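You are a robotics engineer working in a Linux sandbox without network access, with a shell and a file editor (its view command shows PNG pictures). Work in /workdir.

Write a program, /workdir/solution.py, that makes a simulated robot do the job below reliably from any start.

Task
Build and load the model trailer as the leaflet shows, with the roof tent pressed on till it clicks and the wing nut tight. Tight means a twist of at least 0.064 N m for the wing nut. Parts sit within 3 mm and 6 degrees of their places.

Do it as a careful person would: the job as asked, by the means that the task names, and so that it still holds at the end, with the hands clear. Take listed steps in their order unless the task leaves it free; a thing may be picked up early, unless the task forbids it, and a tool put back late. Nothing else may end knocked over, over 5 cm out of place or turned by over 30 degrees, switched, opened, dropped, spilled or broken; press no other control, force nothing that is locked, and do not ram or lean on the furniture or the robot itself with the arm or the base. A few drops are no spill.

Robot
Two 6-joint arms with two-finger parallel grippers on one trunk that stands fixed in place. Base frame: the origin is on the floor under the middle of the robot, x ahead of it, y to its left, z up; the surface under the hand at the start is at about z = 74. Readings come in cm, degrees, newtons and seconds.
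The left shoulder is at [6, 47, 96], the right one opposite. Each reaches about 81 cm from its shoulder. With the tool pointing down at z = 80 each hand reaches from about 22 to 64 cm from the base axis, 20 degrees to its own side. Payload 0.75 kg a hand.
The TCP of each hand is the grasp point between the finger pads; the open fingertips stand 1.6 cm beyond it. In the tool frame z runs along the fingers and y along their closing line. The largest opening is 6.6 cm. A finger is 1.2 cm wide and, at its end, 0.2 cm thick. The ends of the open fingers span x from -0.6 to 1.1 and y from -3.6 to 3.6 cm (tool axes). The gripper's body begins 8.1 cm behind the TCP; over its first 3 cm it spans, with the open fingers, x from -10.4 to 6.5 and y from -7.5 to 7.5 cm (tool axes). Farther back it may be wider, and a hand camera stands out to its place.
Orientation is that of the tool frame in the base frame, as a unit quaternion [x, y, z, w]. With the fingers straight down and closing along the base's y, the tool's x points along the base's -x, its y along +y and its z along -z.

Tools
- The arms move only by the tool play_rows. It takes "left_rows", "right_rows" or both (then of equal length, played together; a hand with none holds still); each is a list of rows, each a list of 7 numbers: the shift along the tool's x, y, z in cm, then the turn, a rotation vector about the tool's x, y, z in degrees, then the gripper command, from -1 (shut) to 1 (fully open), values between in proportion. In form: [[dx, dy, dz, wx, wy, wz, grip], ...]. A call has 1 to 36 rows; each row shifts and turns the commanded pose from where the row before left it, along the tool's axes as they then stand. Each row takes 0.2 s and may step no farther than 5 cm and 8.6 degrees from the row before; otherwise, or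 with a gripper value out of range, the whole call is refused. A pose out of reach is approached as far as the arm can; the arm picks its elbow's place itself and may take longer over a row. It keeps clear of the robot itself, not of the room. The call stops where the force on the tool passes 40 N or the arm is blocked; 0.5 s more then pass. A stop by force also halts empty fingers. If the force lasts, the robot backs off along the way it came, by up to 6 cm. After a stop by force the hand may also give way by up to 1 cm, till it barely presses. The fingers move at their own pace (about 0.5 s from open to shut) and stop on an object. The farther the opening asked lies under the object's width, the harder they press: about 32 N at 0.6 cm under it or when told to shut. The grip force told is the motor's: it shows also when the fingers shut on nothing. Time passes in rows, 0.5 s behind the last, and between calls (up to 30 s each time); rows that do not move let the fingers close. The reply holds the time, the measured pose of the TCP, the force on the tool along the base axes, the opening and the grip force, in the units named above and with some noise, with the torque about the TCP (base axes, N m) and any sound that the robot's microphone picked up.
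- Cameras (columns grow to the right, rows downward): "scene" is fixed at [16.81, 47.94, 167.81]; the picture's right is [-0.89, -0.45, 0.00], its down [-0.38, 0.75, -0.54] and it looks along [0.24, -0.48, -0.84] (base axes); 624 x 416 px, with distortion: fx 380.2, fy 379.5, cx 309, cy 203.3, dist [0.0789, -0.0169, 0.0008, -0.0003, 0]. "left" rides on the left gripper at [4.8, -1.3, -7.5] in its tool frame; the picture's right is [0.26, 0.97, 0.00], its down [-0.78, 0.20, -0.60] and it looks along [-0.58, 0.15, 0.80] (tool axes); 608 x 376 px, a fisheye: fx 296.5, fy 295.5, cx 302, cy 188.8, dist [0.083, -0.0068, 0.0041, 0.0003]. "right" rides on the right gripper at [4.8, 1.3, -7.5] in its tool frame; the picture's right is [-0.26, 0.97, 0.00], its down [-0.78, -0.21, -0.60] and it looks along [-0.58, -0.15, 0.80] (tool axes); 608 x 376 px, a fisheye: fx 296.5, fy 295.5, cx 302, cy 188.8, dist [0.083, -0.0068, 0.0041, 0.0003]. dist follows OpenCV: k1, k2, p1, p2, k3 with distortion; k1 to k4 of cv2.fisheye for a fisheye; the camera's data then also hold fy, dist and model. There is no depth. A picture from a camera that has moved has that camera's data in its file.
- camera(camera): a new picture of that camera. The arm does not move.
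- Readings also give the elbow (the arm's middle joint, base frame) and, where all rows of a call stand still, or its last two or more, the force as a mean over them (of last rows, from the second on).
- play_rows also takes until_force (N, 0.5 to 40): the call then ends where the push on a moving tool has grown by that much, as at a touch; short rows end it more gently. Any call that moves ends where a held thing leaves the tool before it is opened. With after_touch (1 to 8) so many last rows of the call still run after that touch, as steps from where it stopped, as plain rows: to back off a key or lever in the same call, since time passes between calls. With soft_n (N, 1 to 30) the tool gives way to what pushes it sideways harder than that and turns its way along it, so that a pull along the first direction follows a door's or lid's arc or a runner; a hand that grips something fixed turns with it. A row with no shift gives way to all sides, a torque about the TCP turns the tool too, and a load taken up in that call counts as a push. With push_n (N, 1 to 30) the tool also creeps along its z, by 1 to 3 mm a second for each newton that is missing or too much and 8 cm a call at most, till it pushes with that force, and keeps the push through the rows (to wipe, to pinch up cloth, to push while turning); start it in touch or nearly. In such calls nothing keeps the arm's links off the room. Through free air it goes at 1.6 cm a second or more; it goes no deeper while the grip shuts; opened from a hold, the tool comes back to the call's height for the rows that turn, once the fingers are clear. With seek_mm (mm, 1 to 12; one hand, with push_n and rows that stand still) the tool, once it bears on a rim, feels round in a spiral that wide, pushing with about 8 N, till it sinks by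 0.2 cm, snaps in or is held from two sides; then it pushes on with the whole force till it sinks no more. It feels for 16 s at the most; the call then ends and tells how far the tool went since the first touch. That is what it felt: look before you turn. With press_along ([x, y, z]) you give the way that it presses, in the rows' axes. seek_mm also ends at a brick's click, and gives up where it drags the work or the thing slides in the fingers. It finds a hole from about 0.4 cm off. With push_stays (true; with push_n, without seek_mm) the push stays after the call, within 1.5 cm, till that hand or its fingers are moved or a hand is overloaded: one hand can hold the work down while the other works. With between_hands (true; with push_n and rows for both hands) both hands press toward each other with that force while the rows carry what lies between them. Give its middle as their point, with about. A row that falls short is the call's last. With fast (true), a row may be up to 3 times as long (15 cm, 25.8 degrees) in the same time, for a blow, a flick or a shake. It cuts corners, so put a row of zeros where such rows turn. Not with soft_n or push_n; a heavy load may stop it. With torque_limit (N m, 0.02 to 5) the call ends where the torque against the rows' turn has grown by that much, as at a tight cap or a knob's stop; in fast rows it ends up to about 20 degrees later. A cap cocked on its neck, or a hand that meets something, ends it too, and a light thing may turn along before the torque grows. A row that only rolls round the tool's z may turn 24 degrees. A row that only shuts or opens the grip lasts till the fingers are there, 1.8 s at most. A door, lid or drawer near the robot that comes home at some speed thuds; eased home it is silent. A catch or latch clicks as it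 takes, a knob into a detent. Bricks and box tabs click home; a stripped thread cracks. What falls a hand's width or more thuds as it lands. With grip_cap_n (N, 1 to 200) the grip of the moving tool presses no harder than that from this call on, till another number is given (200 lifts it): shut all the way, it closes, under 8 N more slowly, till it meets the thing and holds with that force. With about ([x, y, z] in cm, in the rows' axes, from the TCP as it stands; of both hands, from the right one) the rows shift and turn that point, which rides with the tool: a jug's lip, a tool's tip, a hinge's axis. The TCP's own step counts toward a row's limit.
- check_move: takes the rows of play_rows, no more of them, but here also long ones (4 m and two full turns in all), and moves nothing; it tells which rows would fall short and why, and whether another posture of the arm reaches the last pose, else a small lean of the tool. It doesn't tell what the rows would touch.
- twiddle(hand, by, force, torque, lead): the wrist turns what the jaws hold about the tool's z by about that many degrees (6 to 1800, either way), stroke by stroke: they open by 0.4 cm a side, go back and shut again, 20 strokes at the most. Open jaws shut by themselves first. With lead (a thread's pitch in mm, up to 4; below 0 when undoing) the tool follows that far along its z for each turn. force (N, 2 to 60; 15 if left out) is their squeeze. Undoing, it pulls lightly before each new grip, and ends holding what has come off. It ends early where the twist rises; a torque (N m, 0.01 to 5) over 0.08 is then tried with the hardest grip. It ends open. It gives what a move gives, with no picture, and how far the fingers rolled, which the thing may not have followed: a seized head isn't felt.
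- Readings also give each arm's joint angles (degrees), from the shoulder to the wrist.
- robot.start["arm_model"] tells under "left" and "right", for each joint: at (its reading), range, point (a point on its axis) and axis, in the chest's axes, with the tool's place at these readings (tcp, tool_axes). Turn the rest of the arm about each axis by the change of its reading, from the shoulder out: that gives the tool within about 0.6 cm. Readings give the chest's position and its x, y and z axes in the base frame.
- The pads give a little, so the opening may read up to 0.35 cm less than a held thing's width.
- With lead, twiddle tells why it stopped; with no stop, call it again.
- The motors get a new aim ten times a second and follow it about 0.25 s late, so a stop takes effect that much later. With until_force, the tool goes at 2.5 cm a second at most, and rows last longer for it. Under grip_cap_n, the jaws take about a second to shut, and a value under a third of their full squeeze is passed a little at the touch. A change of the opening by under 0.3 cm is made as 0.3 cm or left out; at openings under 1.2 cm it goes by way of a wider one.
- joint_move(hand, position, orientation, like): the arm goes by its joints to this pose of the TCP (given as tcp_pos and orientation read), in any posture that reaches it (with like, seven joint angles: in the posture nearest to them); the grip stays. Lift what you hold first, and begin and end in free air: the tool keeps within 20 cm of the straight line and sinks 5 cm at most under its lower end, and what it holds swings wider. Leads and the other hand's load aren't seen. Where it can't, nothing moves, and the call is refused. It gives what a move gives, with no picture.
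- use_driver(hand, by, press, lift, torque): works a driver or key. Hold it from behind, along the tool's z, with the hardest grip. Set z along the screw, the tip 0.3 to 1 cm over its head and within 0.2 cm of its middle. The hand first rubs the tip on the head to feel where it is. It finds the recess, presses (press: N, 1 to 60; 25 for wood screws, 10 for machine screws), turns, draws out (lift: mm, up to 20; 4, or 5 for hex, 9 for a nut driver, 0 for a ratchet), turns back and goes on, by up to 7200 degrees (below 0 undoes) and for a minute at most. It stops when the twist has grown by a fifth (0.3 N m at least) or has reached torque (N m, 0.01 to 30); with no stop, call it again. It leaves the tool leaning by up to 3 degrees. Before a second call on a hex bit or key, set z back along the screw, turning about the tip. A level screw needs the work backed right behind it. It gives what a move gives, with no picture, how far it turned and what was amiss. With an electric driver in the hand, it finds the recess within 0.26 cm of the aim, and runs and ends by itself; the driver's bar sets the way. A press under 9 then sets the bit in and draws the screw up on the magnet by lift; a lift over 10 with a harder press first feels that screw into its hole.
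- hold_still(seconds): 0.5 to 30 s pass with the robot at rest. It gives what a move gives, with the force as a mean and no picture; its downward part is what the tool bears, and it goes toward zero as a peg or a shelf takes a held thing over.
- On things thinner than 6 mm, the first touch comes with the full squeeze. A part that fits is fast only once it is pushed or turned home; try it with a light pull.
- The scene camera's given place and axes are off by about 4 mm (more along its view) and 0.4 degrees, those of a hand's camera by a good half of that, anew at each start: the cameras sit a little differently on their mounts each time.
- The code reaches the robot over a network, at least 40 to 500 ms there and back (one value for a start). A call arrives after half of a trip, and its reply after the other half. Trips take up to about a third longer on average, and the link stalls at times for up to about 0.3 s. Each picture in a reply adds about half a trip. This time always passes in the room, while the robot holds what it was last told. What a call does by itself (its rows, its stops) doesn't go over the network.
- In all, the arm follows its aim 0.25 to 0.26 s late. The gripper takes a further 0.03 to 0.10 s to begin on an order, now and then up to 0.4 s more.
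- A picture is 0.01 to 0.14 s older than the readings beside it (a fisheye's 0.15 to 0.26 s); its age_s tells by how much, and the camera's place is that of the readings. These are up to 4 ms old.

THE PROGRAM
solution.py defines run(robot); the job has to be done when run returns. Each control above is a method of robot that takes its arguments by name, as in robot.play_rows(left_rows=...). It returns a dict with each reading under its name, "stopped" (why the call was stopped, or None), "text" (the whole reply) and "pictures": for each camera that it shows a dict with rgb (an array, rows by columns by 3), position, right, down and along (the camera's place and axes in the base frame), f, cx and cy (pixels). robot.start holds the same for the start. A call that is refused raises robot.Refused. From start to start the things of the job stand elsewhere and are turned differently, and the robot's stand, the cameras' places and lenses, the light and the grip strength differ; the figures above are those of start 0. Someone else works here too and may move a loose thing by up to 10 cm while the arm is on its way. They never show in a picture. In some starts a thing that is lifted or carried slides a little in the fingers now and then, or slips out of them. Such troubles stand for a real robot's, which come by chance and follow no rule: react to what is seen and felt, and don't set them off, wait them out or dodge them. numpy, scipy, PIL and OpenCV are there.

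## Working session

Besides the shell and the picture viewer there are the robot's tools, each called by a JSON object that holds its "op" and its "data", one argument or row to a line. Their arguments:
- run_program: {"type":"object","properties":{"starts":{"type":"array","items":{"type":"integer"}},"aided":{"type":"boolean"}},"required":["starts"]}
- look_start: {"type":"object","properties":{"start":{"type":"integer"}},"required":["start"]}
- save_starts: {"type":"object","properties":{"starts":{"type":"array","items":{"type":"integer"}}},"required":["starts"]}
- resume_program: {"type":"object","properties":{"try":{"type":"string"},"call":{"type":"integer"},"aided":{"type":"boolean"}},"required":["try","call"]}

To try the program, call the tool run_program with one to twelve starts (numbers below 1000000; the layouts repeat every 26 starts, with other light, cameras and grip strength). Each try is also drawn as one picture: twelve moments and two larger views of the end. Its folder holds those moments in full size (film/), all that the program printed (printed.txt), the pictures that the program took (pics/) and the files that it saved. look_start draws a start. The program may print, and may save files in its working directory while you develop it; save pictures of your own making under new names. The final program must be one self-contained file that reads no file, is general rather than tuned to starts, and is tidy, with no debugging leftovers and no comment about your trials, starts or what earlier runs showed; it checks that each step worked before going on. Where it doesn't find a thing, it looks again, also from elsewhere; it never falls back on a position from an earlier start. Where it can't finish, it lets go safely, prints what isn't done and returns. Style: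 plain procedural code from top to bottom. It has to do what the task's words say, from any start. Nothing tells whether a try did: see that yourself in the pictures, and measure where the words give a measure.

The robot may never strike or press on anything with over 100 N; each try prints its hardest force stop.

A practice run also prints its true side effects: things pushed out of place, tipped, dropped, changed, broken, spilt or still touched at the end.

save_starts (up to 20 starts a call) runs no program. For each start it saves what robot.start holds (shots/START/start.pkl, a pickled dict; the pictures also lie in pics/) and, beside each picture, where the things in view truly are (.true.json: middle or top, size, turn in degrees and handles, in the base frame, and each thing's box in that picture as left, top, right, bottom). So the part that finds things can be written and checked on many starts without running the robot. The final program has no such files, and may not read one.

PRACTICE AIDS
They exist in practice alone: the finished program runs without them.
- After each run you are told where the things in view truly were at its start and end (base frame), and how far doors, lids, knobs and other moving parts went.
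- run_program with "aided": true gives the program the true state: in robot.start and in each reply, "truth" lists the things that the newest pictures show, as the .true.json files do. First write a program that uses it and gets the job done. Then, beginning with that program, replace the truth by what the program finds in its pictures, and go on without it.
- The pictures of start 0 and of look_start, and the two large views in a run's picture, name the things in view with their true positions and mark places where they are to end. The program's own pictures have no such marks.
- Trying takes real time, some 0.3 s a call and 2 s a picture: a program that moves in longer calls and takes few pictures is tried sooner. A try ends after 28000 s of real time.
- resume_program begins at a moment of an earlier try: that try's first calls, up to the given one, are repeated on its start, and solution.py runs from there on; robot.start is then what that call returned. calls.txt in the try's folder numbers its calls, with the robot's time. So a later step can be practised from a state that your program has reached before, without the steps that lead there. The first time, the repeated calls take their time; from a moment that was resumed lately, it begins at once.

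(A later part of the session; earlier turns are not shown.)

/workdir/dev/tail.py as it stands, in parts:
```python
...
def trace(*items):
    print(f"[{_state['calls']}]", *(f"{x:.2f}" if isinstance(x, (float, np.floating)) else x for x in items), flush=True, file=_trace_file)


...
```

{"op": "run_program", "data": {
  "starts": [104,105,106,107,108,109,110,111,112,113,114,115]
}}

```text
start 104: the program ran to its end; ended at 1844 s after 977 calls; force stops 0; side effects: none; picture: runs/023_start104/film.png
truly, at the start (base frame, cm): model water tank middle [66.6, 27.2, 75.9], turned -46.0 degrees; model cool box middle [57.0, 22.7, 76.6], turned -90.0 degrees; model tool chest middle [57.0, 15.4, 76.4], turned -90.0 degrees; model gas bottle middle [34.8, 15.7, 77.1], turned -174.0 degrees; model fuel can middle [49.0, 30.7, 77.1], turned -90.0 degrees; model mudguard middle [48.5, 36.8, 75.1], turned -179.0 degrees; long side panel middle [33.5, 4.2, 77.0], turned -90.0 degrees; short end panel middle [38.0, -34.3, 77.0], turned -90.0 degrees; rack hoop middle [47.8, -32.3, 79.8], turned -90.0 degrees; model fuel can middle [49.0, 23.9, 77.1], turned -90.0 degrees; model mudguard middle [31.0, 33.2, 75.6], turned -7.0 degrees; long side panel middle [33.5, -16.8, 77.0], turned -90.0 degrees; short end panel middle [33.0, -34.3, 77.0], turned -90.0 degrees; rack hoop middle [43.0, -32.3, 79.8], turned -90.0 degrees; roof rack middle [56.5, -35.8, 77.6], turned -90.0 degrees; trailer spare wheel middle [40.5, 17.7, 76.1], turned -90.0 degrees
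truly, at the end (base frame, cm): model water tank middle [46.3, -8.7, 83.0], turned -89.0 degrees; model cool box middle [46.4, -14.2, 82.8], turned -89.0 degrees; model tool chest middle [46.4, -19.8, 82.6], turned -89.0 degrees; model gas bottle middle [46.1, 0.8, 82.7], turned -101.0 degrees; model fuel can middle [43.5, -1.6, 82.7], turned 91.0 degrees; model mudguard middle [54.4, -15.1, 80.4], turned -89.0 degrees; long side panel middle [40.8, -14.3, 81.9], turned -89.0 degrees; short end panel middle [46.2, -4.8, 81.9], turned 1.0 degrees; rack hoop middle [46.3, -4.8, 84.7], turned 1.0 degrees; model fuel can middle [48.9, -1.5, 82.7], turned -88.0 degrees; model mudguard middle [38.4, -15.3, 80.4], turned -89.0 degrees; long side panel middle [52.0, -14.1, 81.9], turned -89.0 degrees; short end panel middle [46.5, -23.7, 81.9], turned -179.0 degrees; rack hoop middle [46.5, -23.6, 84.7], turned -179.0 degrees; roof rack middle [46.4, -14.2, 90.3], turned -90.0 degrees; trailer spare wheel middle [46.4, -19.4, 90.1], turned 98.0 degrees
began 11:08:37
The trailer is built: the tent clicked and the wing nut is tight.
ended 12:03:06 calls 977 real 3271 in robot 2631 cpu 301

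start 105: the program ran to its end; ended at 1819 s after 984 calls; force stops 0; side effects: none; picture: runs/023_start105/film.png
truly, at the start (base frame, cm): model water tank middle [64.6, 27.6, 76.5], turned 38.0 degrees; model cool box middle [57.0, 27.7, 76.6], turned -90.0 degrees; model tool chest middle [57.0, 20.4, 76.4], turned -90.0 degrees; model gas bottle middle [49.0, 23.2, 77.1], turned -90.0 degrees; model fuel can middle [43.6, 42.0, 76.2], turned -22.0 degrees; model mudguard middle [41.5, 32.7, 76.0], turned -90.0 degrees; long side panel middle [33.5, 9.2, 77.0], turned -90.0 degrees; short end panel middle [38.0, -29.3, 77.0], turned -90.0 degrees; rack hoop middle [47.8, -27.3, 79.8], turned -90.0 degrees; model fuel can middle [26.1, 26.3, 74.8], turned -123.0 degrees; model mudguard middle [32.4, 40.0, 75.6], turned -52.0 degrees; long side panel middle [33.5, -11.8, 77.0], turned -90.0 degrees; short end panel middle [33.0, -29.3, 77.0], turned -90.0 degrees; rack hoop middle [43.0, -27.3, 79.8], turned -90.0 degrees; roof rack middle [56.5, -30.8, 77.6], turned -90.0 degrees; trailer spare wheel middle [40.5, 22.7, 76.1], turned -90.0 degrees
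truly, at the end (base frame, cm): model water tank middle [46.2, -3.6, 83.0], turned 92.0 degrees; model cool box middle [46.3, -9.1, 82.8], turned 91.0 degrees; model tool chest middle [46.4, -14.8, 82.6], turned -89.0 degrees; model gas bottle middle [46.2, 5.8, 82.7], turned -104.0 degrees; model fuel can middle [43.4, 3.4, 82.7], turned 90.0 degrees; model mudguard middle [54.3, -10.0, 80.4], turned -89.0 degrees; long side panel middle [40.7, -9.3, 81.9], turned -89.0 degrees; short end panel middle [46.2, 0.2, 81.9], turned -179.0 degrees; rack hoop middle [46.2, 0.2, 84.7], turned 1.0 degrees; model fuel can middle [48.9, 3.5, 82.7], turned 91.0 degrees; model mudguard middle [38.3, -10.3, 80.4], turned 91.0 degrees; long side panel middle [51.9, -9.1, 81.9], turned 91.0 degrees; short end panel middle [46.4, -18.6, 81.9], turned -180.0 degrees; rack hoop middle [46.4, -18.6, 84.7], turned -179.0 degrees; roof rack middle [46.3, -9.2, 90.2], turned -90.0 degrees; trailer spare wheel middle [46.3, -14.4, 90.1], turned 132.0 degrees
began 11:09:31
The trailer is built: the tent clicked and the wing nut is tight.
ended 12:03:25 calls 984 real 3234 in robot 2618 cpu 273

start 106: the program ran to its end; ended at 1685 s after 896 calls; force stops 0; side effects: none; picture: runs/023_start106/film.png
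truly, at the start (base frame, cm): model water tank middle [66.5, 32.2, 75.9], turned -159.0 degrees; model cool box middle [57.0, 27.7, 76.6], turned -90.0 degrees; model tool chest middle [57.0, 20.4, 76.4], turned -90.0 degrees; model gas bottle middle [30.0, 23.3, 77.1], turned 99.0 degrees; model fuel can middle [32.1, 41.8, 76.2], turned 117.0 degrees; model mudguard middle [41.5, 32.7, 76.0], turned -90.0 degrees; long side panel middle [33.5, 9.2, 77.0], turned -90.0 degrees; short end panel middle [38.0, -29.3, 77.0], turned -90.0 degrees; rack hoop middle [47.8, -27.3, 79.8], turned -90.0 degrees; model fuel can middle [49.0, 28.9, 77.1], turned -90.0 degrees; model mudguard middle [31.7, 33.0, 75.6], turned -2.0 degrees; long side panel middle [33.5, -11.8, 77.0], turned -90.0 degrees; short end panel middle [33.0, -29.3, 77.0], turned -90.0 degrees; rack hoop middle [43.0, -27.3, 79.8], turned -90.0 degrees; roof rack middle [56.5, -30.8, 77.6], turned -90.0 degrees; trailer spare wheel middle [40.5, 22.7, 76.1], turned -90.0 degrees
truly, at the end (base frame, cm): model water tank middle [46.2, -3.8, 83.0], turned 92.0 degrees; model cool box middle [46.3, -9.3, 82.8], turned 91.0 degrees; model tool chest middle [46.4, -14.9, 82.6], turned -89.0 degrees; model gas bottle middle [46.0, 5.6, 82.7], turned 70.0 degrees; model fuel can middle [43.3, 3.4, 82.7], turned -89.0 degrees; model mudguard middle [54.3, -10.1, 80.4], turned 91.0 degrees; long side panel middle [40.7, -9.4, 81.9], turned -89.0 degrees; short end panel middle [46.1, 0.1, 81.9], turned -179.0 degrees; rack hoop middle [46.1, 0.1, 84.7], turned 1.0 degrees; model fuel can middle [48.8, 3.4, 82.7], turned -89.0 degrees; model mudguard middle [38.3, -10.5, 80.4], turned 91.0 degrees; long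 side panel middle [51.9, -9.2, 81.9], turned -88.0 degrees; short end panel middle [46.5, -18.7, 81.9], turned -179.0 degrees; rack hoop middle [46.4, -18.7, 84.7], turned -179.0 degrees; roof rack middle [46.3, -9.3, 90.2], turned -89.0 degrees; trailer spare wheel middle [46.3, -14.5, 90.1], turned -165.0 degrees
began 11:08:37
The trailer is built: the tent clicked and the wing nut is tight.
ended 11:57:45 calls 896 real 2948 in robot 2380 cpu 247

start 107: the program ran to its end; ended at 1795 s after 1028 calls; force stops 0; side effects: none; picture: runs/023_start107/film.png
truly, at the start (base frame, cm): model water tank middle [65.6, 22.7, 76.4], turned 57.0 degrees; model cool box middle [57.0, 22.7, 76.6], turned -90.0 degrees; model tool chest middle [57.0, 15.4, 76.4], turned -90.0 degrees; model gas bottle middle [35.2, 15.9, 77.1], turned 175.0 degrees; model fuel can middle [46.7, 30.9, 77.1], turned 26.0 degrees; model mudguard middle [41.5, 27.7, 76.0], turned -90.0 degrees; long side panel middle [33.5, 4.2, 77.0], turned -90.0 degrees; short end panel middle [38.0, -34.3, 77.0], turned -90.0 degrees; rack hoop middle [47.8, -32.3, 79.8], turned -90.0 degrees; model fuel can middle [38.2, 36.9, 76.2], turned -167.0 degrees; model mudguard middle [34.7, 26.0, 76.0], turned -90.0 degrees; long side panel middle [33.5, -16.8, 77.0], turned -90.0 degrees; short end panel middle [33.0, -34.3, 77.0], turned -90.0 degrees; rack hoop middle [43.0, -32.3, 79.8], turned -90.0 degrees; roof rack middle [56.5, -35.8, 77.6], turned -90.0 degrees; trailer spare wheel middle [40.5, 17.7, 76.1], turned -90.0 degrees
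truly, at the end (base frame, cm): model water tank middle [46.2, -8.4, 83.0], turned 91.0 degrees; model cool box middle [46.3, -13.9, 82.8], turned -89.0 degrees; model tool chest middle [46.4, -19.5, 82.6], turned -89.0 degrees; model gas bottle middle [46.0, 0.9, 82.7], turned -49.0 degrees; model fuel can middle [48.7, -1.3, 82.7], turned 91.0 degrees; model mudguard middle [54.3, -14.9, 80.4], turned 91.0 degrees; long side panel middle [40.7, -14.2, 81.9], turned -89.0 degrees; short end panel middle [46.1, -4.6, 81.9], turned 1.0 degrees; rack hoop middle [46.1, -4.6, 84.7], turned 1.0 degrees; model fuel can middle [43.3, -1.4, 82.7], turned -90.0 degrees; model mudguard middle [38.3, -15.1, 80.4], turned -89.0 degrees; long side panel middle [51.9, -13.9, 81.9], turned -89.0 degrees; short end panel middle [46.5, -23.4, 81.9], turned -180.0 degrees; rack hoop middle [46.4, -23.4, 84.7], turned -179.0 degrees; roof rack middle [46.3, -14.0, 90.2], turned -90.0 degrees; trailer spare wheel middle [46.3, -19.3, 90.1], turned 151.0 degrees
began 11:07:54
The trailer is built: the tent clicked and the wing nut is tight.
ended 12:02:56 calls 1028 real 3303 in robot 2731 cpu 257

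start 108: the program ran to its end; ended at 2050 s after 1169 calls; force stops 0; side effects: none; picture: runs/023_start108/film.png
truly, at the start (base frame, cm): model water tank middle [57.0, 35.2, 76.8], turned -90.0 degrees; model cool box middle [66.6, 31.6, 75.7], turned 1.0 degrees; model tool chest middle [57.0, 20.4, 76.4], turned -90.0 degrees; model gas bottle middle [49.0, 23.2, 77.1], turned -90.0 degrees; model fuel can middle [42.4, 36.0, 77.1], turned 97.0 degrees; model mudguard middle [32.0, 42.0, 75.1], turned -1.0 degrees; long side panel middle [33.5, 9.2, 77.0], turned -90.0 degrees; short end panel middle [38.0, -29.3, 77.0], turned -90.0 degrees; rack hoop middle [47.8, -27.3, 79.8], turned -90.0 degrees; model fuel can middle [45.3, 41.1, 76.2], turned -171.0 degrees; model mudguard middle [32.4, 32.5, 76.0], turned 93.0 degrees; long side panel middle [33.5, -11.8, 77.0], turned -90.0 degrees; short end panel middle [33.0, -29.3, 77.0], turned -90.0 degrees; rack hoop middle [43.0, -27.3, 79.8], turned -90.0 degrees; roof rack middle [56.5, -30.8, 77.6], turned -90.0 degrees; trailer spare wheel middle [40.5, 22.7, 76.1], turned -90.0 degrees
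truly, at the end (base frame, cm): model water tank middle [46.4, -3.8, 83.0], turned 91.0 degrees; model cool box middle [46.5, -9.4, 82.8], turned 91.0 degrees; model tool chest middle [46.6, -15.0, 82.6], turned -89.0 degrees; model gas bottle middle [46.3, 5.6, 82.7], turned -44.0 degrees; model fuel can middle [49.1, 3.3, 82.7], turned -89.0 degrees; model mudguard middle [38.5, -10.4, 80.4], turned 91.0 degrees; long side panel middle [40.9, -9.5, 81.9], turned -89.0 degrees; short end panel middle [46.4, 0.0, 81.9], turned -180.0 degrees; rack hoop middle [46.4, 0.0, 84.7], turned -179.0 degrees; model fuel can middle [43.7, 3.3, 82.7], turned -90.0 degrees; model mudguard middle [54.5, -10.3, 80.4], turned 91.0 degrees; long side panel middle [52.1, -9.3, 81.9], turned 91.0 degrees; short end panel middle [46.6, -18.8, 81.9], turned -179.0 degrees; rack hoop middle [46.6, -18.8, 84.7], turned -179.0 degrees; roof rack middle [46.5, -9.4, 90.2], turned -90.0 degrees; trailer spare wheel middle [46.5, -14.6, 90.1], turned -164.0 degrees
began 11:09:34
The trailer is built: the tent clicked and the wing nut is tight.
ended 12:08:43 calls 1169 real 3550 in robot 2939 cpu 286

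start 109: the program ran to its end; ended at 1829 s after 1045 calls; force stops 0; side effects: none; picture: runs/023_start109/film.png
truly, at the start (base frame, cm): model water tank middle [73.7, 34.2, 76.6], turned -88.0 degrees; model cool box middle [67.0, 27.7, 76.6], turned -90.0 degrees; model tool chest middle [67.0, 20.4, 76.4], turned -90.0 degrees; model gas bottle middle [59.0, 23.2, 77.1], turned -90.0 degrees; model fuel can middle [58.1, 38.6, 77.1], turned -54.0 degrees; model mudguard middle [51.5, 32.7, 76.0], turned -90.0 degrees; long side panel middle [43.5, 9.2, 77.0], turned -90.0 degrees; short end panel middle [48.0, -29.3, 77.0], turned -90.0 degrees; rack hoop middle [57.8, -27.3, 79.8], turned -90.0 degrees; model fuel can middle [40.0, 33.5, 77.1], turned -157.0 degrees; model mudguard middle [44.5, 32.7, 76.0], turned -90.0 degrees; long side panel middle [43.5, -11.8, 77.0], turned -90.0 degrees; short end panel middle [43.0, -29.3, 77.0], turned -90.0 degrees; rack hoop middle [53.0, -27.3, 79.8], turned -90.0 degrees; roof rack middle [66.5, -30.8, 77.6], turned -90.0 degrees; trailer spare wheel middle [50.5, 22.7, 76.1], turned -90.0 degrees
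truly, at the end (base frame, cm): model water tank middle [53.6, -4.1, 83.0], turned 96.0 degrees; model cool box middle [54.2, -9.7, 82.8], turned -84.0 degrees; model tool chest middle [54.9, -15.2, 82.6], turned 96.0 degrees; model gas bottle middle [52.7, 5.2, 82.7], turned -84.0 degrees; model fuel can middle [50.2, 2.6, 82.7], turned -84.0 degrees; model mudguard middle [62.3, -9.9, 80.4], turned 96.0 degrees; long side panel middle [48.7, -10.3, 81.9], turned -84.0 degrees; short end panel middle [53.2, -0.4, 81.9], turned -174.0 degrees; rack hoop middle [48.4, -29.4, 75.9], turned 99.0 degrees; model fuel can middle [55.6, 3.1, 82.7], turned -84.0 degrees; model mudguard middle [46.4, -11.6, 80.4], turned 96.0 degrees; long side panel middle [59.8, -9.1, 81.9], turned -84.0 degrees; short end panel middle [55.2, -19.1, 81.9], turned 6.0 degrees; rack hoop middle [53.3, -0.4, 84.7], turned -174.0 degrees; roof rack middle [66.5, -30.8, 77.6], turned -90.0 degrees; trailer spare wheel middle [50.5, 22.7, 76.1], turned -90.0 degrees
began 11:07:55
Not done: hoop, rack, wheel, tent, nut
ended 11:59:44 calls 1045 real 3109 in robot 2615 cpu 215

start 110: the program ran to its end; ended at 1961 s after 1017 calls; force stops 0; side effects: none; picture: runs/023_start110/film.png
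truly, at the start (base frame, cm): model water tank middle [74.1, 35.2, 76.6], turned -104.0 degrees; model cool box middle [67.0, 27.7, 76.6], turned -90.0 degrees; model tool chest middle [67.0, 20.4, 76.4], turned -90.0 degrees; model gas bottle middle [52.0, 42.0, 76.2], turned 73.0 degrees; model fuel can middle [59.8, 36.6, 77.1], turned 34.0 degrees; model mudguard middle [51.5, 32.7, 76.0], turned -90.0 degrees; long side panel middle [43.5, 9.2, 77.0], turned -90.0 degrees; short end panel middle [48.0, -29.3, 77.0], turned -90.0 degrees; rack hoop middle [57.8, -27.3, 79.8], turned -90.0 degrees; model fuel can middle [35.6, 38.3, 74.8], turned 68.0 degrees; model mudguard middle [44.5, 32.7, 76.0], turned -90.0 degrees; long side panel middle [43.5, -11.8, 77.0], turned -90.0 degrees; short end panel middle [43.0, -29.3, 77.0], turned -90.0 degrees; rack hoop middle [53.0, -27.3, 79.8], turned -90.0 degrees; roof rack middle [66.5, -30.8, 77.6], turned -90.0 degrees; trailer spare wheel middle [50.5, 22.7, 76.1], turned -90.0 degrees
truly, at the end (base frame, cm): model water tank middle [53.6, -4.5, 83.0], turned -85.0 degrees; model cool box middle [54.1, -10.1, 82.8], turned -85.0 degrees; model tool chest middle [54.7, -15.7, 82.6], turned -85.0 degrees; model gas bottle middle [52.7, 4.8, 82.7], turned -102.0 degrees; model fuel can middle [55.7, 2.7, 82.7], turned 95.0 degrees; model mudguard middle [62.1, -10.4, 80.4], turned 95.0 degrees; long side panel middle [48.5, -10.7, 81.9], turned -84.0 degrees; short end panel middle [53.2, -0.8, 81.9], turned -175.0 degrees; rack hoop middle [54.1, -24.4, 76.6], turned 17.0 degrees; model fuel can middle [50.3, 2.3, 82.7], turned -85.0 degrees; model mudguard middle [46.2, -11.8, 80.4], turned 96.0 degrees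; long side panel middle [59.7, -9.6, 81.9], turned -85.0 degrees; short end panel middle [55.0, -19.5, 81.9], turned 5.0 degrees; rack hoop middle [53.2, -0.8, 84.7], turned -175.0 degrees; roof rack middle [66.8, -30.8, 77.6], turned -92.0 degrees; trailer spare wheel middle [50.5, 22.7, 76.1], turned -90.0 degrees
began 11:08:32
Not done: hoop, rack, wheel, tent, nut
ended 12:01:05 calls 1017 real 3153 in robot 2547 cpu 290

start 111: the program ran to its end; ended at 1848 s after 1012 calls; force stops 0; side effects: none; picture: runs/023_start111/film.png
truly, at the start (base frame, cm): model water tank middle [65.2, 21.0, 76.5], turned 52.0 degrees; model cool box middle [57.0, 17.7, 76.6], turned -90.0 degrees; model tool chest middle [57.0, 10.4, 76.4], turned -90.0 degrees; model gas bottle middle [34.5, 11.7, 77.1], turned -11.0 degrees; model fuel can middle [32.6, 20.9, 77.1], turned 114.0 degrees; model mudguard middle [41.7, 30.4, 75.6], turned 81.0 degrees; long side panel middle [33.5, -0.8, 77.0], turned -90.0 degrees; short end panel middle [38.0, -39.3, 77.0], turned -90.0 degrees; rack hoop middle [47.8, -37.3, 79.8], turned -90.0 degrees; model fuel can middle [48.6, 31.1, 76.2], turned 146.0 degrees; model mudguard middle [32.5, 31.9, 75.1], turned -7.0 degrees; long side panel middle [33.5, -21.8, 77.0], turned -90.0 degrees; short end panel middle [33.0, -39.3, 77.0], turned -90.0 degrees; rack hoop middle [43.0, -37.3, 79.8], turned -90.0 degrees; roof rack middle [56.5, -40.8, 77.6], turned -90.0 degrees; trailer spare wheel middle [40.5, 12.7, 76.1], turned -90.0 degrees
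truly, at the end (base frame, cm): model water tank middle [46.4, -14.8, 83.0], turned -88.0 degrees; model cool box middle [46.5, -20.3, 82.8], turned -88.0 degrees; model tool chest middle [46.8, -25.9, 82.6], turned 92.0 degrees; model gas bottle middle [46.0, -5.3, 82.7], turned -39.0 degrees; model fuel can middle [48.7, -7.5, 82.7], turned 92.0 degrees; long side panel middle [40.9, -20.6, 81.9], turned -87.0 degrees; short end panel middle [46.2, -11.0, 81.9], turned 2.0 degrees; rack hoop middle [46.1, -11.0, 84.7], turned -177.0 degrees; model fuel can middle [43.3, -8.2, 82.5], turned -91.0 degrees; model mudguard middle [38.6, -21.6, 80.4], turned -87.0 degrees; long side panel middle [52.0, -20.1, 82.0], turned -88.0 degrees; short end panel middle [46.9, -29.8, 81.9], turned 2.0 degrees; rack hoop middle [46.9, -29.8, 84.7], turned 2.0 degrees; roof rack middle [59.2, -22.1, 81.4], turned 174.0 degrees; trailer spare wheel middle [54.8, -21.6, 84.1], turned -3.0 degrees; wing nut middle [56.1, -21.6, 86.1], turned -83.0 degrees
began 11:09:32
Not done: nut
ended 12:03:54 calls 1012 real 3262 in robot 2604 cpu 322

start 112: the program ran to its end; ended at 1773 s after 975 calls; force stops 0; side effects: none; picture: runs/023_start112/film.png
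truly, at the start (base frame, cm): model water tank middle [63.8, 34.4, 76.6], turned -13.0 degrees; model cool box middle [64.6, 24.6, 76.2], turned 10.0 degrees; model tool chest middle [57.0, 20.4, 76.4], turned -90.0 degrees; model gas bottle middle [33.5, 41.9, 76.2], turned 90.0 degrees; model fuel can middle [46.7, 40.9, 76.7], turned -77.0 degrees; model mudguard middle [41.5, 32.7, 76.0], turned -90.0 degrees; long side panel middle [33.5, 9.2, 77.0], turned -90.0 degrees; short end panel middle [38.0, -29.3, 77.0], turned -90.0 degrees; rack hoop middle [47.8, -27.3, 79.8], turned -90.0 degrees; model fuel can middle [49.0, 28.9, 77.1], turned -90.0 degrees; model mudguard middle [29.8, 27.1, 75.6], turned -49.0 degrees; long side panel middle [33.5, -11.8, 77.0], turned -90.0 degrees; short end panel middle [33.0, -29.3, 77.0], turned -90.0 degrees; rack hoop middle [43.0, -27.3, 79.8], turned -90.0 degrees; roof rack middle [56.5, -30.8, 77.6], turned -90.0 degrees; trailer spare wheel middle [40.5, 22.7, 76.1], turned -90.0 degrees
truly, at the end (base frame, cm): model water tank middle [46.5, -3.9, 83.0], turned -89.0 degrees; model cool box middle [46.6, -9.5, 82.8], turned -89.0 degrees; model tool chest middle [46.6, -15.0, 82.6], turned -89.0 degrees; model gas bottle middle [46.4, 5.5, 82.7], turned -119.0 degrees; model fuel can middle [43.7, 3.1, 82.7], turned 90.0 degrees; model mudguard middle [38.5, -10.5, 80.4], turned -89.0 degrees; long side panel middle [40.9, -9.5, 81.9], turned -89.0 degrees; short end panel middle [46.4, -0.1, 81.9], turned -179.0 degrees; rack hoop middle [46.4, -0.1, 84.7], turned 0.0 degrees; model fuel can middle [49.1, 3.2, 82.7], turned -90.0 degrees; long side panel middle [52.1, -9.4, 81.9], turned 91.0 degrees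; short end panel middle [46.6, -18.8, 81.9], turned -179.0 degrees; rack hoop middle [46.6, -18.9, 84.7], turned -179.0 degrees; roof rack middle [46.5, -9.5, 90.2], turned -90.0 degrees; trailer spare wheel middle [46.5, -14.7, 90.1], turned 151.0 degrees; wing nut middle [46.5, -14.7, 92.1], turned 0.0 degrees
began 11:08:38
The trailer is built: the tent clicked and the wing nut is tight.
ended 12:01:52 calls 975 real 3194 in robot 2613 cpu 265

start 113: the program ran to its end; ended at 1857 s after 986 calls; force stops 0; side effects: none; picture: runs/023_start113/film.png
truly, at the start (base frame, cm): model water tank middle [64.8, 33.8, 76.5], turned -74.0 degrees; model cool box middle [57.0, 27.7, 76.6], turned -90.0 degrees; model tool chest middle [57.0, 20.4, 76.4], turned -90.0 degrees; model gas bottle middle [49.0, 23.2, 77.1], turned -90.0 degrees; model fuel can middle [42.2, 36.5, 77.1], turned -14.0 degrees; model mudguard middle [35.0, 41.0, 75.1], turned 5.0 degrees; long side panel middle [33.5, 9.2, 77.0], turned -90.0 degrees; short end panel middle [38.0, -29.3, 77.0], turned -90.0 degrees; rack hoop middle [47.8, -27.3, 79.8], turned -90.0 degrees; model fuel can middle [32.9, 22.7, 77.1], turned -106.0 degrees; model mudguard middle [34.5, 32.7, 76.0], turned -90.0 degrees; long side panel middle [33.5, -11.8, 77.0], turned -90.0 degrees; short end panel middle [33.0, -29.3, 77.0], turned -90.0 degrees; rack hoop middle [43.0, -27.3, 79.8], turned -90.0 degrees; roof rack middle [56.5, -30.8, 77.6], turned -90.0 degrees; trailer spare wheel middle [40.5, 22.7, 76.1], turned -90.0 degrees
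truly, at the end (base frame, cm): model water tank middle [46.2, -3.7, 83.0], turned -92.0 degrees; model cool box middle [45.9, -9.2, 82.8], turned 88.0 degrees; model tool chest middle [45.7, -14.8, 82.6], turned -92.0 degrees; model gas bottle middle [46.5, 5.7, 82.7], turned -17.0 degrees; model fuel can middle [43.7, 3.5, 82.7], turned 88.0 degrees; model mudguard middle [37.9, -9.9, 80.4], turned 88.0 degrees; long side panel middle [40.3, -9.0, 81.9], turned -92.0 degrees; short end panel middle [46.3, 0.1, 81.9], turned 178.0 degrees; rack hoop middle [46.3, 0.2, 84.7], turned -3.0 degrees; model fuel can middle [49.1, 3.3, 82.7], turned 87.0 degrees; model mudguard middle [53.8, -10.5, 80.4], turned -92.0 degrees; long side panel middle [51.5, -9.5, 81.9], turned -92.0 degrees; short end panel middle [45.4, -18.6, 81.9], turned 178.0 degrees; rack hoop middle [45.4, -18.6, 84.7], turned 178.0 degrees; roof rack middle [45.9, -9.2, 90.2], turned -93.0 degrees; trailer spare wheel middle [45.6, -14.4, 90.1], turned 132.0 degrees
began 11:07:56
The trailer is built: the tent clicked and the wing nut is tight.
ended 12:04:40 calls 986 real 3404 in robot 2853 cpu 255

start 114: the program ran to its end; ended at 1682 s after 910 calls; force stops 0; side effects: none; picture: runs/023_start114/film.png
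truly, at the start (base frame, cm): model water tank middle [57.0, 35.2, 76.8], turned -90.0 degrees; model cool box middle [66.6, 25.5, 75.7], turned 134.0 degrees; model tool chest middle [57.0, 20.4, 76.4], turned -90.0 degrees; model gas bottle middle [49.0, 23.2, 77.1], turned -90.0 degrees; model fuel can middle [49.9, 38.4, 77.1], turned -15.0 degrees; model mudguard middle [43.2, 39.9, 75.6], turned 60.0 degrees; long side panel middle [33.5, 9.2, 77.0], turned -90.0 degrees; short end panel middle [38.0, -29.3, 77.0], turned -90.0 degrees; rack hoop middle [47.8, -27.3, 79.8], turned -90.0 degrees; model fuel can middle [28.5, 42.0, 74.8], turned 41.0 degrees; model mudguard middle [31.2, 30.2, 75.6], turned 23.0 degrees; long side panel middle [33.5, -11.8, 77.0], turned -90.0 degrees; short end panel middle [33.0, -29.3, 77.0], turned -90.0 degrees; rack hoop middle [43.0, -27.3, 79.8], turned -90.0 degrees; roof rack middle [56.5, -30.8, 77.6], turned -90.0 degrees; trailer spare wheel middle [40.5, 22.7, 76.1], turned -90.0 degrees
truly, at the end (base frame, cm): model water tank middle [46.2, -3.9, 83.0], turned 92.0 degrees; model cool box middle [46.2, -9.4, 82.8], turned 90.0 degrees; model tool chest middle [46.2, -15.0, 82.6], turned -90.0 degrees; model gas bottle middle [46.2, 5.5, 82.7], turned -15.0 degrees; model fuel can middle [49.0, 3.2, 82.7], turned 88.0 degrees; model mudguard middle [38.2, -10.4, 80.4], turned -90.0 degrees; long side panel middle [40.6, -9.5, 81.9], turned -90.0 degrees; short end panel middle [46.3, -0.1, 81.9], turned 180.0 degrees; rack hoop middle [46.3, -0.1, 84.7], turned 0.0 degrees; model fuel can middle [43.5, 3.3, 82.7], turned -90.0 degrees; model mudguard middle [54.3, -10.5, 80.4], turned -90.0 degrees;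 long side panel middle [51.8, -9.5, 81.9], turned -90.0 degrees; short end panel middle [46.1, -18.9, 81.9], turned 179.0 degrees; rack hoop middle [46.2, -18.9, 84.7], turned 180.0 degrees; roof rack middle [46.3, -9.5, 90.2], turned -90.0 degrees; trailer spare wheel middle [46.2, -14.7, 90.1], turned 103.0 degrees
began 11:09:35
The trailer is built: the tent clicked and the wing nut is tight.
ended 12:01:04 calls 910 real 3089 in robot 2461 cpu 261

start 115: the program ran to its end; ended at 1867 s after 1015 calls; force stops 0; side effects: none; picture: runs/023_start115/film.png
truly, at the start (base frame, cm): model water tank middle [66.0, 25.5, 75.9], turned 97.0 degrees; model cool box middle [65.0, 17.1, 76.2], turned -135.0 degrees; model tool chest middle [57.0, 10.4, 76.4], turned -90.0 degrees; model gas bottle middle [26.9, 24.0, 75.1], turned 92.0 degrees; model fuel can middle [37.5, 27.4, 77.1], turned 78.0 degrees; model mudguard middle [41.5, 22.7, 76.0], turned -90.0 degrees; long side panel middle [33.5, -0.8, 77.0], turned -90.0 degrees; short end panel middle [38.0, -39.3, 77.0], turned -90.0 degrees; rack hoop middle [47.8, -37.3, 79.8], turned -90.0 degrees; model fuel can middle [49.0, 18.9, 77.1], turned -90.0 degrees; model mudguard middle [30.7, 30.6, 75.6], turned 120.0 degrees; long side panel middle [33.5, -21.8, 77.0], turned -90.0 degrees; short end panel middle [33.0, -39.3, 77.0], turned -90.0 degrees; rack hoop middle [43.0, -37.3, 79.8], turned -90.0 degrees; roof rack middle [56.5, -40.8, 77.6], turned -90.0 degrees; trailer spare wheel middle [40.5, 12.7, 76.1], turned -90.0 degrees
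truly, at the end (base frame, cm): model water tank middle [50.6, -11.7, 83.0], turned 91.0 degrees; model cool box middle [50.6, -17.3, 82.8], turned 90.0 degrees; model gas bottle middle [50.5, -2.2, 82.7], turned -101.0 degrees; model fuel can middle [47.9, -4.7, 82.7], turned 89.0 degrees; long side panel middle [45.0, -17.3, 81.9], turned -90.0 degrees; short end panel middle [50.6, -7.9, 81.9], turned -180.0 degrees; rack hoop middle [50.6, -7.9, 84.7], turned 0.0 degrees; model fuel can middle [53.2, -4.7, 82.7], turned 89.0 degrees; model mudguard middle [42.6, -18.3, 80.4], turned 90.0 degrees; roof rack middle [50.7, -17.2, 90.2], turned -90.0 degrees; trailer spare wheel middle [50.7, -22.4, 90.1], turned 152.0 degrees; wing nut middle [28.3, 17.4, 74.8], turned 155.0 degrees; model roof tent middle [32.1, -53.1, 76.1], turned 102.0 degrees; trailer chassis middle [50.6, -11.2, 78.4], turned -90.0 degrees; trailer board middle [46.0, -11.8, 75.1], turned -90.0 degrees
began 11:07:54
Not done: wheel, tent, nut
ended 12:02:14 calls 1015 real 3260 in robot 2635 cpu 279
```

```bash
cd /workdir/dev; cat > ins2.py <<'E'
import glob,sys
rows={}
for f in sorted(glob.glob(f'/workdir/runs/{sys.argv[1]}*/trace.txt')):
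    s=f.split('start')[1].split('/')[0];step=-1
    for l in open(f):
        if 'CHECKPOINT' in l: step=int(l.split()[2])
        r=rows.setdefault(step,{}).setdefault(s,'')
        for k,c in ((' MOVE ',None),('MISSED','x'),('POST','w'),('LOST','L!'),('INSERT FAILED','F!'),('NO GRASP','G!'),('UNSEEN CLOSE','U!'),('ELSEWHERE','E'),('SEARCH','S'),('NO PLAN','P!'),('REFOUND','T!'),('seated?','?'),('DRAW','d'),('NOTE play','n')):
            if k in l and 'snap' not in l: r+=c or (l.split()[4][0].upper() if 'True' in l else l.split()[4][0])
        rows[step][s]=r
S=sorted(rows[0]);print('   ',*(f'{s:9s}' for s in S))
for k,v in sorted(rows.items()):
    if 0<=k<18: print(f'{k:3d}',*(f'{v.get(s,"-"):9s}' for s in S))
E
python3 ins2.py 023
```

```text
    104       105       106       107       108       109       110       111       112       113       114       115      
  0 ddlR?     ddlRxw?   ddlR?     ddlR?     ddlRxw?   ddlR?     ddlRxwx?  lR?       ddlR?     ddlR?     ddlR?     lR?      
  1 lR?       L?        L?        Lxw?      LSL?      ddlRxwx?  ddlR?     ddlR?     Lxw?      Lxw?      L?        lR?      
  2 L?        LG!L?     L?        lR?       Lxw?      lR?       lRxwxx?   lSlR?     L?        Lxw?      L?        lR?      
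  3 lR?       lR?       lR?       lRxw?     lR?       lR?       lRxw?     lR?       L?        lR?       Lxw?      lR?      
  4 lR?       lG!lR?    lR?       lR?       lRxw?     lRxw?     lR??      lR?       lR?       lR?       lR?       lR?      
  5 L?        lL?       L?        L?        L?        L?        L?        lR?       L?        L?        L?        lR?      
  6 Lxwxxxw?  L?        L?        L?        Lxw?      L?        lLxwxxxwx? Lxwx?     L?        L?        lL?       L?       
  7 L?        L?        L?        Lxw?      Lxwxxxw?  Lxwx?     Lxwxxn?   R?        L?        L?        L?        lLxw?    
  8 Rw?       Rwx?      Rw?       Rwx?      Rw?       Rwxxxwx?  Rw?       Rw?       Rw?       Rw?       Rw?       Rw?      
  9 Rwx?      Rw?       Rw?       Rwx?      Rwxx?     Rw?       Rw?       Rwx?      Rw?       Rw?       Rw?       Rwx?     
 10 Rw?       Rw?       Rwx?      Rw?       Rwx?      dnddRw?   ddddRw?   Rwxxwx?   Rwxxxw?   Rwx?      Rw?       Rwxx?    
 11 Rw?       Rw?       Rw?       Rwx?      Rwx?      Rw?       Rw?       Rw?       Rwxxxw?   Rw?       Rwxx?     Rwxx?    
 12 Rw?       Rw?       Rwxx?     Rw?       Rw?       Rwxxxw??  Rwxxxwx?  Rwx?      Rwxx?     Rwx?      Rw?       Rwxxxwxx??
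 13 Rwx??     Rwx?      Rwx??     Rwx??     Rw?       RwxxL!RSP! RU!RnL!RSSSSSSP! Rw?       Rw?       Rwxx?     Rw??      Rwxxxwx? 
 14 RnL!RSSSSSRw? Rw?       Rwx?      Rw?       Rw?       -         -         Rw?       Rwx?      Rw?       Rw?       Rw?      
 15 lR?       lRxw?     lR?       lR?       lRxw?     -         -         lR?       lRxwx?    lRxwx?    lRxw?     RxwRSSSSSSSSSSSSS
 16 Rxw?      Rxw?      R?        R?        R?        -         -         R?        R?        R?        R?        -        
 17 lRn?      lRn?      lRn?      lRn?      lRxwn?    -         -         lRRF!RF!RSSSSSSP! lRn?      lRn?      lRn?      -        
```

```bash
cd /workdir/runs; seg(){ awk -v a="CHECKPOINT $2 " -v b="CHECKPOINT $3 " 'index($0,a){p=1} index($0,b){p=0} p' $1/trace.txt | grep -v "carrier\|   try\|large" | cut -c1-${4:-170}; }; seg 023_start109 13 14 | head -90
```

```text
[906] CHECKPOINT 13 time 1602.10 real 2636.01
[906] MOVE hoop 2 right True 0.10 0.86 lean 5.07 5.00 [0.31 0.   7.89] [ 55.28 -18.87  81.08] 1602.10
[908]    sight hoop 2 0.69 81.89 [ 0.45  0.06 -0.45  0.75 -1.86 -0.49]
[911]    sight hoop 2 0.61 104.32 [ 0.07 -0.06  0.04 -0.73 -0.8   0.52]
[915]    in [-0.14 -0.05 -0.03  0.03 -0.26  0.21]
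[916]    shut 0.78 0.86 32.40
[919]    load hoop 2 0.74 53.88 [ 0.05 -0.06  0.01 -1.86 -0.41  0.07]
[919]    trailer 0.74 640.57 [-0.08  0.05  0.17 -0.28  0.12  0.08]
[921]   POST 29 5.62 0.0 [ 0.84 -0.48 -0.26] 13.84
[923]    load hoop 2 0.71 56.71 [ 0.03 -0.01  0.11 -1.42  0.59  0.28]
[923]    trailer 0.76 618.82 [ 0.06 -0.01 -0.07  0.26 -0.19  0.22]
[924]    trailer 0.69 484.60 [-0.08  0.15 -0.21  0.12  0.25 -0.26]
[924]    across 0.68 136.89 [-0.37 -0.44 -0.06 -3.48  2.28  0.26]
[924]   over 3.89 [-0.61 -0.27  3.81 -2.5   3.4  -0.12]
[938]   ready 4 0.02 [ 0.01 -0.    3.7   0.05  0.02 -0.16]
[939]   lowered 3.45 [-0.   -0.01  3.4   0.02  0.04 -0.03] [13.1, 7.1, 1.4]
[940]   lowered 3.17 [-0.06 -0.05  3.11  0.01  0.06 -0.01] [12.8, 8.0, 0.6]
[941]    load hoop 2 0.70 57.76 [-0.1   0.01 -0.04 -2.59 -1.63  0.85]
[941]    trailer 0.74 561.02 [-0.03  0.01 -0.    0.09  0.14  0.04]
[942]    trailer 0.68 477.11 [-0.02 -0.03 -0.18  0.11  0.03 -0.16]
[942]    across 0.70 133.42 [-0.08 -0.32 -0.08 -3.3   0.95  0.68]
[942]   over 3.17 [ 0.16 -0.17  3.05 -0.56 -0.74  0.23]
[956]   ready 4 0.14 [ 0.1   0.08  3.33  0.25 -0.18  0.01]
[957]   lowered 2.53 [ 0.08  0.01  2.35 -0.08 -0.39  0.25] [7.1, 4.2, 3.4]
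[958]   lowered 2.04 [ 0.01 -0.01  2.33 -0.15 -0.25  0.35] [2.0, 1.0, 2.2]
[959]   lowered 1.55 [ 0.07  0.31  1.91  0.25 -0.66  0.57] [4.1, 4.1, 10.7]
[962]    load hoop 2 0.71 60.62 [-0.05 -0.17 -0.1  -0.16 -1.87 -0.43]
[962]    trailer 0.62 455.33 [ 0.01 -0.11  0.04  0.29 -0.78 -0.42]
[963]    trailer 0.55 404.34 [ 0.02 -0.05 -0.22 -0.27  1.15  0.65]
[963]    across 0.70 130.54 [-0.24 -0.04 -0.11  0.22  0.87 -0.17]
[963]   over 1.55 [ 0.06  0.14  1.88  0.34 -0.62  1.09]
[977]   ready 4 0.12 [ 0.13 -0.04  1.75 -0.04 -0.24  0.02]
[978]   lowered 0.88 [ 0.28  0.11  1.7   0.46 -1.08  0.09] [2.1, 3.7, 21.4]
[979]    load hoop 2 0.67 62.27 [-0.1   0.02 -0.06  0.89  0.86  0.12]
[979]    trailer 0.66 470.02 [ 0.02 -0.16 -0.09 -0.18  0.28  0.26]
[980]    trailer 0.56 415.63 [ 0.02  0.01 -0.21  0.2   0.05  0.36]
[980]    across 0.72 129.03 [-0.02  0.11  0.1   0.63  0.26  0.27]
[980]   in? 0.29 1.92 [ 0.19  0.2   1.89  0.51 -0.26 -0.11]
[980]   MISSED hoop 2 False
[984]    load hoop 2 0.72 53.02 [-0.14 -0.06 -0.05  1.18  0.28 -0.2 ]
[984]    trailer 0.67 463.34 [ 0.01 -0.05 -0.04  0.19  0.17  0.1 ]
[985]    trailer 0.57 418.01 [-0.04 -0.05 -0.18  0.01 -0.07  0.12]
[985]    across 0.74 132.57 [-0.03  0.3   0.07  2.46  0.2   0.46]
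[985]   over 1.55 [ 0.24  0.23  1.9   1.21 -0.28  0.41]
[999]   ready 4 0.22 [ 0.14  0.14  1.77  0.08 -0.41  0.25]
[1000]   lowered 0.88 [ 0.28  0.76  1.68  0.97 -0.93  0.55] [4.7, 5.7, 35.4]
[1001]    load hoop 2 0.83 57.21 [ 0.03  0.03 -0.17  1.78  0.74  0.11]
[1001]    trailer 0.64 418.25 [ 0.01 -0.08 -0.1   0.59 -0.31 -0.3 ]
[1002]    trailer 0.59 433.49 [ 0.12 -0.07 -0.14 -0.36  0.94  0.72]
[1002]    across 0.77 138.54 [-0.58  0.02  0.4   0.77  3.14 -0.38]
[1002]   in? 0.80 2.77 [-0.41  0.64  2.44 -0.57  3.3   0.06]
[1002]   MISSED hoop 2 False
[1006]    load hoop 2 0.80 52.54 [-0.23  0.07  0.12  1.57  0.25 -0.47]
[1006]    trailer 0.61 420.32 [-0.08 -0.12  0.01 -0.12  0.34 -0.19]
[1007]    trailer 0.59 435.95 [ 0.15 -0.03 -0.14 -0.27  0.53  1.04]
[1007]    across 0.88 161.96 [-0.43 -0.11  0.55 -0.05  1.05 -0.34]
[1007]   over 1.55 [-0.07  0.39  2.75 -1.01  0.22  0.49]
[1021]   ready 4 0.06 [ 0.01  0.06  1.24 -0.03  0.05 -0.04]
[1022]   lowered 0.88 [ 0.16  0.15  1.12  0.22 -0.31  0.05] [6.2, 3.3, 7.1]
[1022]    LOST hoop 2 0.22 0.78 [ 55.86 -18.37  89.07]
[1029]    trailer 0.76 599.68 [-0.05 -0.08  0.11 -0.74  0.15  0.57]
[1029]    sight hoop 2 0.33 35.69 [ 0.   -0.19  0.02  0.61 -0.5  -5.83]
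[1031]    trailer 0.78 336.05 [0.23 0.05 0.   0.04 0.19 0.12]
[1031]    sight hoop 2 0.26 61.03 [-0.32 -0.21  0.12 -0.89  0.52  0.07]
[1033]    trailer 0.72 577.46 [-0.14 -0.06  0.02  0.4  -0.17  0.23]
[1033]    sight hoop 2 0.30 53.93 [-0.    0.19  0.   -0.08 -0.3  -0.12]
[1035]    trailer 0.78 667.37 [ 0.14 -0.08 -0.07 -0.1  -0.17 -0.13]
[1035]    sight hoop 2 0.20 43.85 [-0.03 -0.24 -0.11  0.72 -0.2   0.34]
[1035] MOVE hoop 2 right True 0.13 0.86 lean 10.14 10.00 [0.23 0.   7.91] [ 55.57 -18.89  81.08] 1792.30
[1037]    sight hoop 2 0.44 47.55 [-0.36 -1.4  -0.07 -4.16 -0.62 -6.97]
[1043] SEARCH hoop 2 [ 55.55 -18.9   74.84] 0.64 [ 52.02 -28.95  74.72  66.6  -59.05 -62.7 ]
[1043] NO PLAN hoop 2
```

```bash
cd /workdir/runs; seg(){ awk -v a="CHECKPOINT $2 " -v b="CHECKPOINT $3 " 'index($0,a){p=1} index($0,b){p=0} p' $1/trace.txt | grep -v "carrier\|   try\|large" | cut -c1-${4:-170}; }; seg 023_start110 13 14 260| head -30; echo; seg 023_start104 14 15 260 | head -24
```

```text
[943] CHECKPOINT 13 time 1722.00 real 2836.65
[943] MOVE hoop 2 right True 0.05 0.86 lean 5.21 5.00 [0.31 0.   7.89] [ 54.98 -19.6   80.74] 1722.00
[945]    sight hoop 2 0.77 78.69 [ 0.03 -0.39 -0.22 -3.31 -0.12 -0.58]
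[948]    sight hoop 2 0.46 71.97 [ 0.16 -0.23  0.03 -1.2  -0.54  0.3 ]
[948]    UNSEEN CLOSE hoop 2
[952]    sight hoop 2 0.75 75.44 [ 0.15 -0.45 -0.02 -3.11 -1.85  0.25]
[952] MOVE hoop 2 right True 0.06 0.86 lean 7.26 5.00 [-0.31  0.    7.89] [ 54.98 -19.6   80.74] 1736.80
[954]    sight hoop 2 0.83 87.88 [-0.13  0.45  0.16  3.6   1.62  0.44]
[957]    sight hoop 2 0.74 118.36 [-0.02  0.25  0.08  1.42  0.4  -0.2 ]
[960]    in [ 0.08  0.03  0.01 -0.04  0.12 -0.07]
[961]    shut 0.80 0.86 33.20
[963] NOTE play_rows ['stopped in row 17 (right hand): the held thing left the tool; the commanded pose is now the measured one']
[963]    LOST hoop 2 0.00 0.80 [ 55.96 -22.06  94.89]
[968]    trailer 0.68 193.03 [-0.13  0.04 -0.17  0.26  0.3  -0.09]
[968]    sight hoop 2 0.42 31.10 [-0.03  0.05 -0.01 -0.15  0.02 -1.03]
[970]    trailer 0.68 374.09 [-0.11 -0.13  0.16 -0.49 -0.09  0.1 ]
[970]    sight hoop 2 0.30 65.13 [-0.11 -0.05  0.04 -1.8   1.21 -0.16]
[972]    trailer 0.65 527.56 [-0.11 -0.1   0.09  0.66  0.36 -0.04]
[972]    sight hoop 2 0.29 50.95 [-0.06 -0.53  0.01 -3.45  0.24  0.07]
[974]    trailer 0.70 624.73 [ 0.2  -0.07 -0.08 -0.36 -0.36  0.  ]
[974]    sight hoop 2 0.17 38.42 [ 0.17  0.46  0.14  0.87 -0.9   0.91]
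[974] MOVE hoop 2 right True 0.05 0.86 lean 4.71 5.00 [-0.31  0.    7.89] [ 54.86 -19.73  80.74] 1785.70
[976]    sight hoop 2 0.45 50.24 [-0.23  0.94  0.05  2.18 -1.22 -7.94]
[982] SEARCH hoop 2 [ 54.89 -19.69  74.5 ] 0.47 [ 52.9  -21.39  76.19  92.33  12.95  14.07]
[989] SEARCH hoop 2 [45.95 30.1  74.5 ] 0.40 False
[995] SEARCH hoop 2 [67.95 30.05 74.5 ] 0.40 False
[1002] SEARCH hoop 2 [47.9   6.09 74.5 ] 0.40 False
[1009] SEARCH hoop 2 [ 47.85 -15.91  74.5 ] 0.40 False
[1015] SEARCH hoop 2 [ 49.8  -39.91  74.5 ] 0.52 [ 52.8  -21.07  75.79  90.49  14.36  12.55]
[1015] NO PLAN hoop 2

[645] CHECKPOINT 14 time 1121.40 real 1939.53
[645] stand 0 0.26 0.26
[645] MOVE rack 1 right True 0.63 0.45 lean 0.25 0.00 [-5.07 -0.4   2.06] [ 45.87 -14.47  88.37] 1121.40
[647]    sight rack 1 0.84 406.88 [-0.04  0.06 -0.05  0.26 -1.06 -0.09]
[650]    sight rack 1 0.92 363.24 [-0.02 -0.04  0.04 -0.05  0.17  0.  ]
[652]    in [ 0.04 -0.05 -0.02 -0.02 -0.04 -0.01]
[653]    shut 0.43 0.45 26.30
[655] NOTE play_rows ['stopped in row 6 (right hand): the held thing left the tool; the commanded pose is now the measured one']
[655]    LOST rack 1 0.00 0.43 [ 50.54 -36.78  89.44]
[660]    trailer 0.00 0.00 [0. 0. 0. 0. 0. 0.]
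[662]    trailer 0.73 1064.90 [ 0.04  0.08  0.11 -0.05 -0.09  0.18]
[662]    sight rack 1 0.41 272.12 [-0.13 -0.13 -0.01 -1.58  0.95 -0.17]
[664]    trailer 0.70 362.05 [-0.12 -0.12 -0.04  0.23  0.44  0.11]
[664]    sight rack 1 0.40 339.47 [-0.13 -0.19 -0.28 -0.85  1.34 -0.24]
[666]    trailer 0.69 277.74 [ 0.2  -0.05 -0.03 -0.4  -0.12 -0.15]
[666]    sight rack 1 0.34 249.31 [ 0.36 -0.14 -0.07 -1.36 -1.81  0.14]
[666] MOVE rack 1 right True 0.63 0.45 lean 0.37 0.00 [-5.07 -0.4   2.06] [ 46.01 -14.59  88.37] 1160.60
[668]    sight rack 1 0.50 234.51 [-0.01  0.32  0.05 -0.64  1.23 -0.36]
[674] SEARCH rack 1 [ 46.02 -14.49  74.8 ] 0.49 [ 52.67 -37.14  75.1   -0.94  -0.51   0.31]
[681] SEARCH rack 1 [35.68 24.92 74.8 ] 0.49 [ 52.67 -37.14  75.1   -0.94  -0.51   0.31]
[687] SEARCH rack 1 [57.68 24.84 74.8 ] 0.40 False
[694] SEARCH rack 1 [37.58  0.92 74.8 ] 0.40 False
[701] SEARCH rack 1 [ 37.49 -21.08  74.8 ] 0.54 [ 52.94 -37.08  74.98  -0.64  -1.84   0.07]
[701] MOVE rack 1 right True 0.68 0.45 lean 4.73 5.00 [ 5.07 -0.5   2.02] [ 46.01 -14.59  88.37] 1282.10
```

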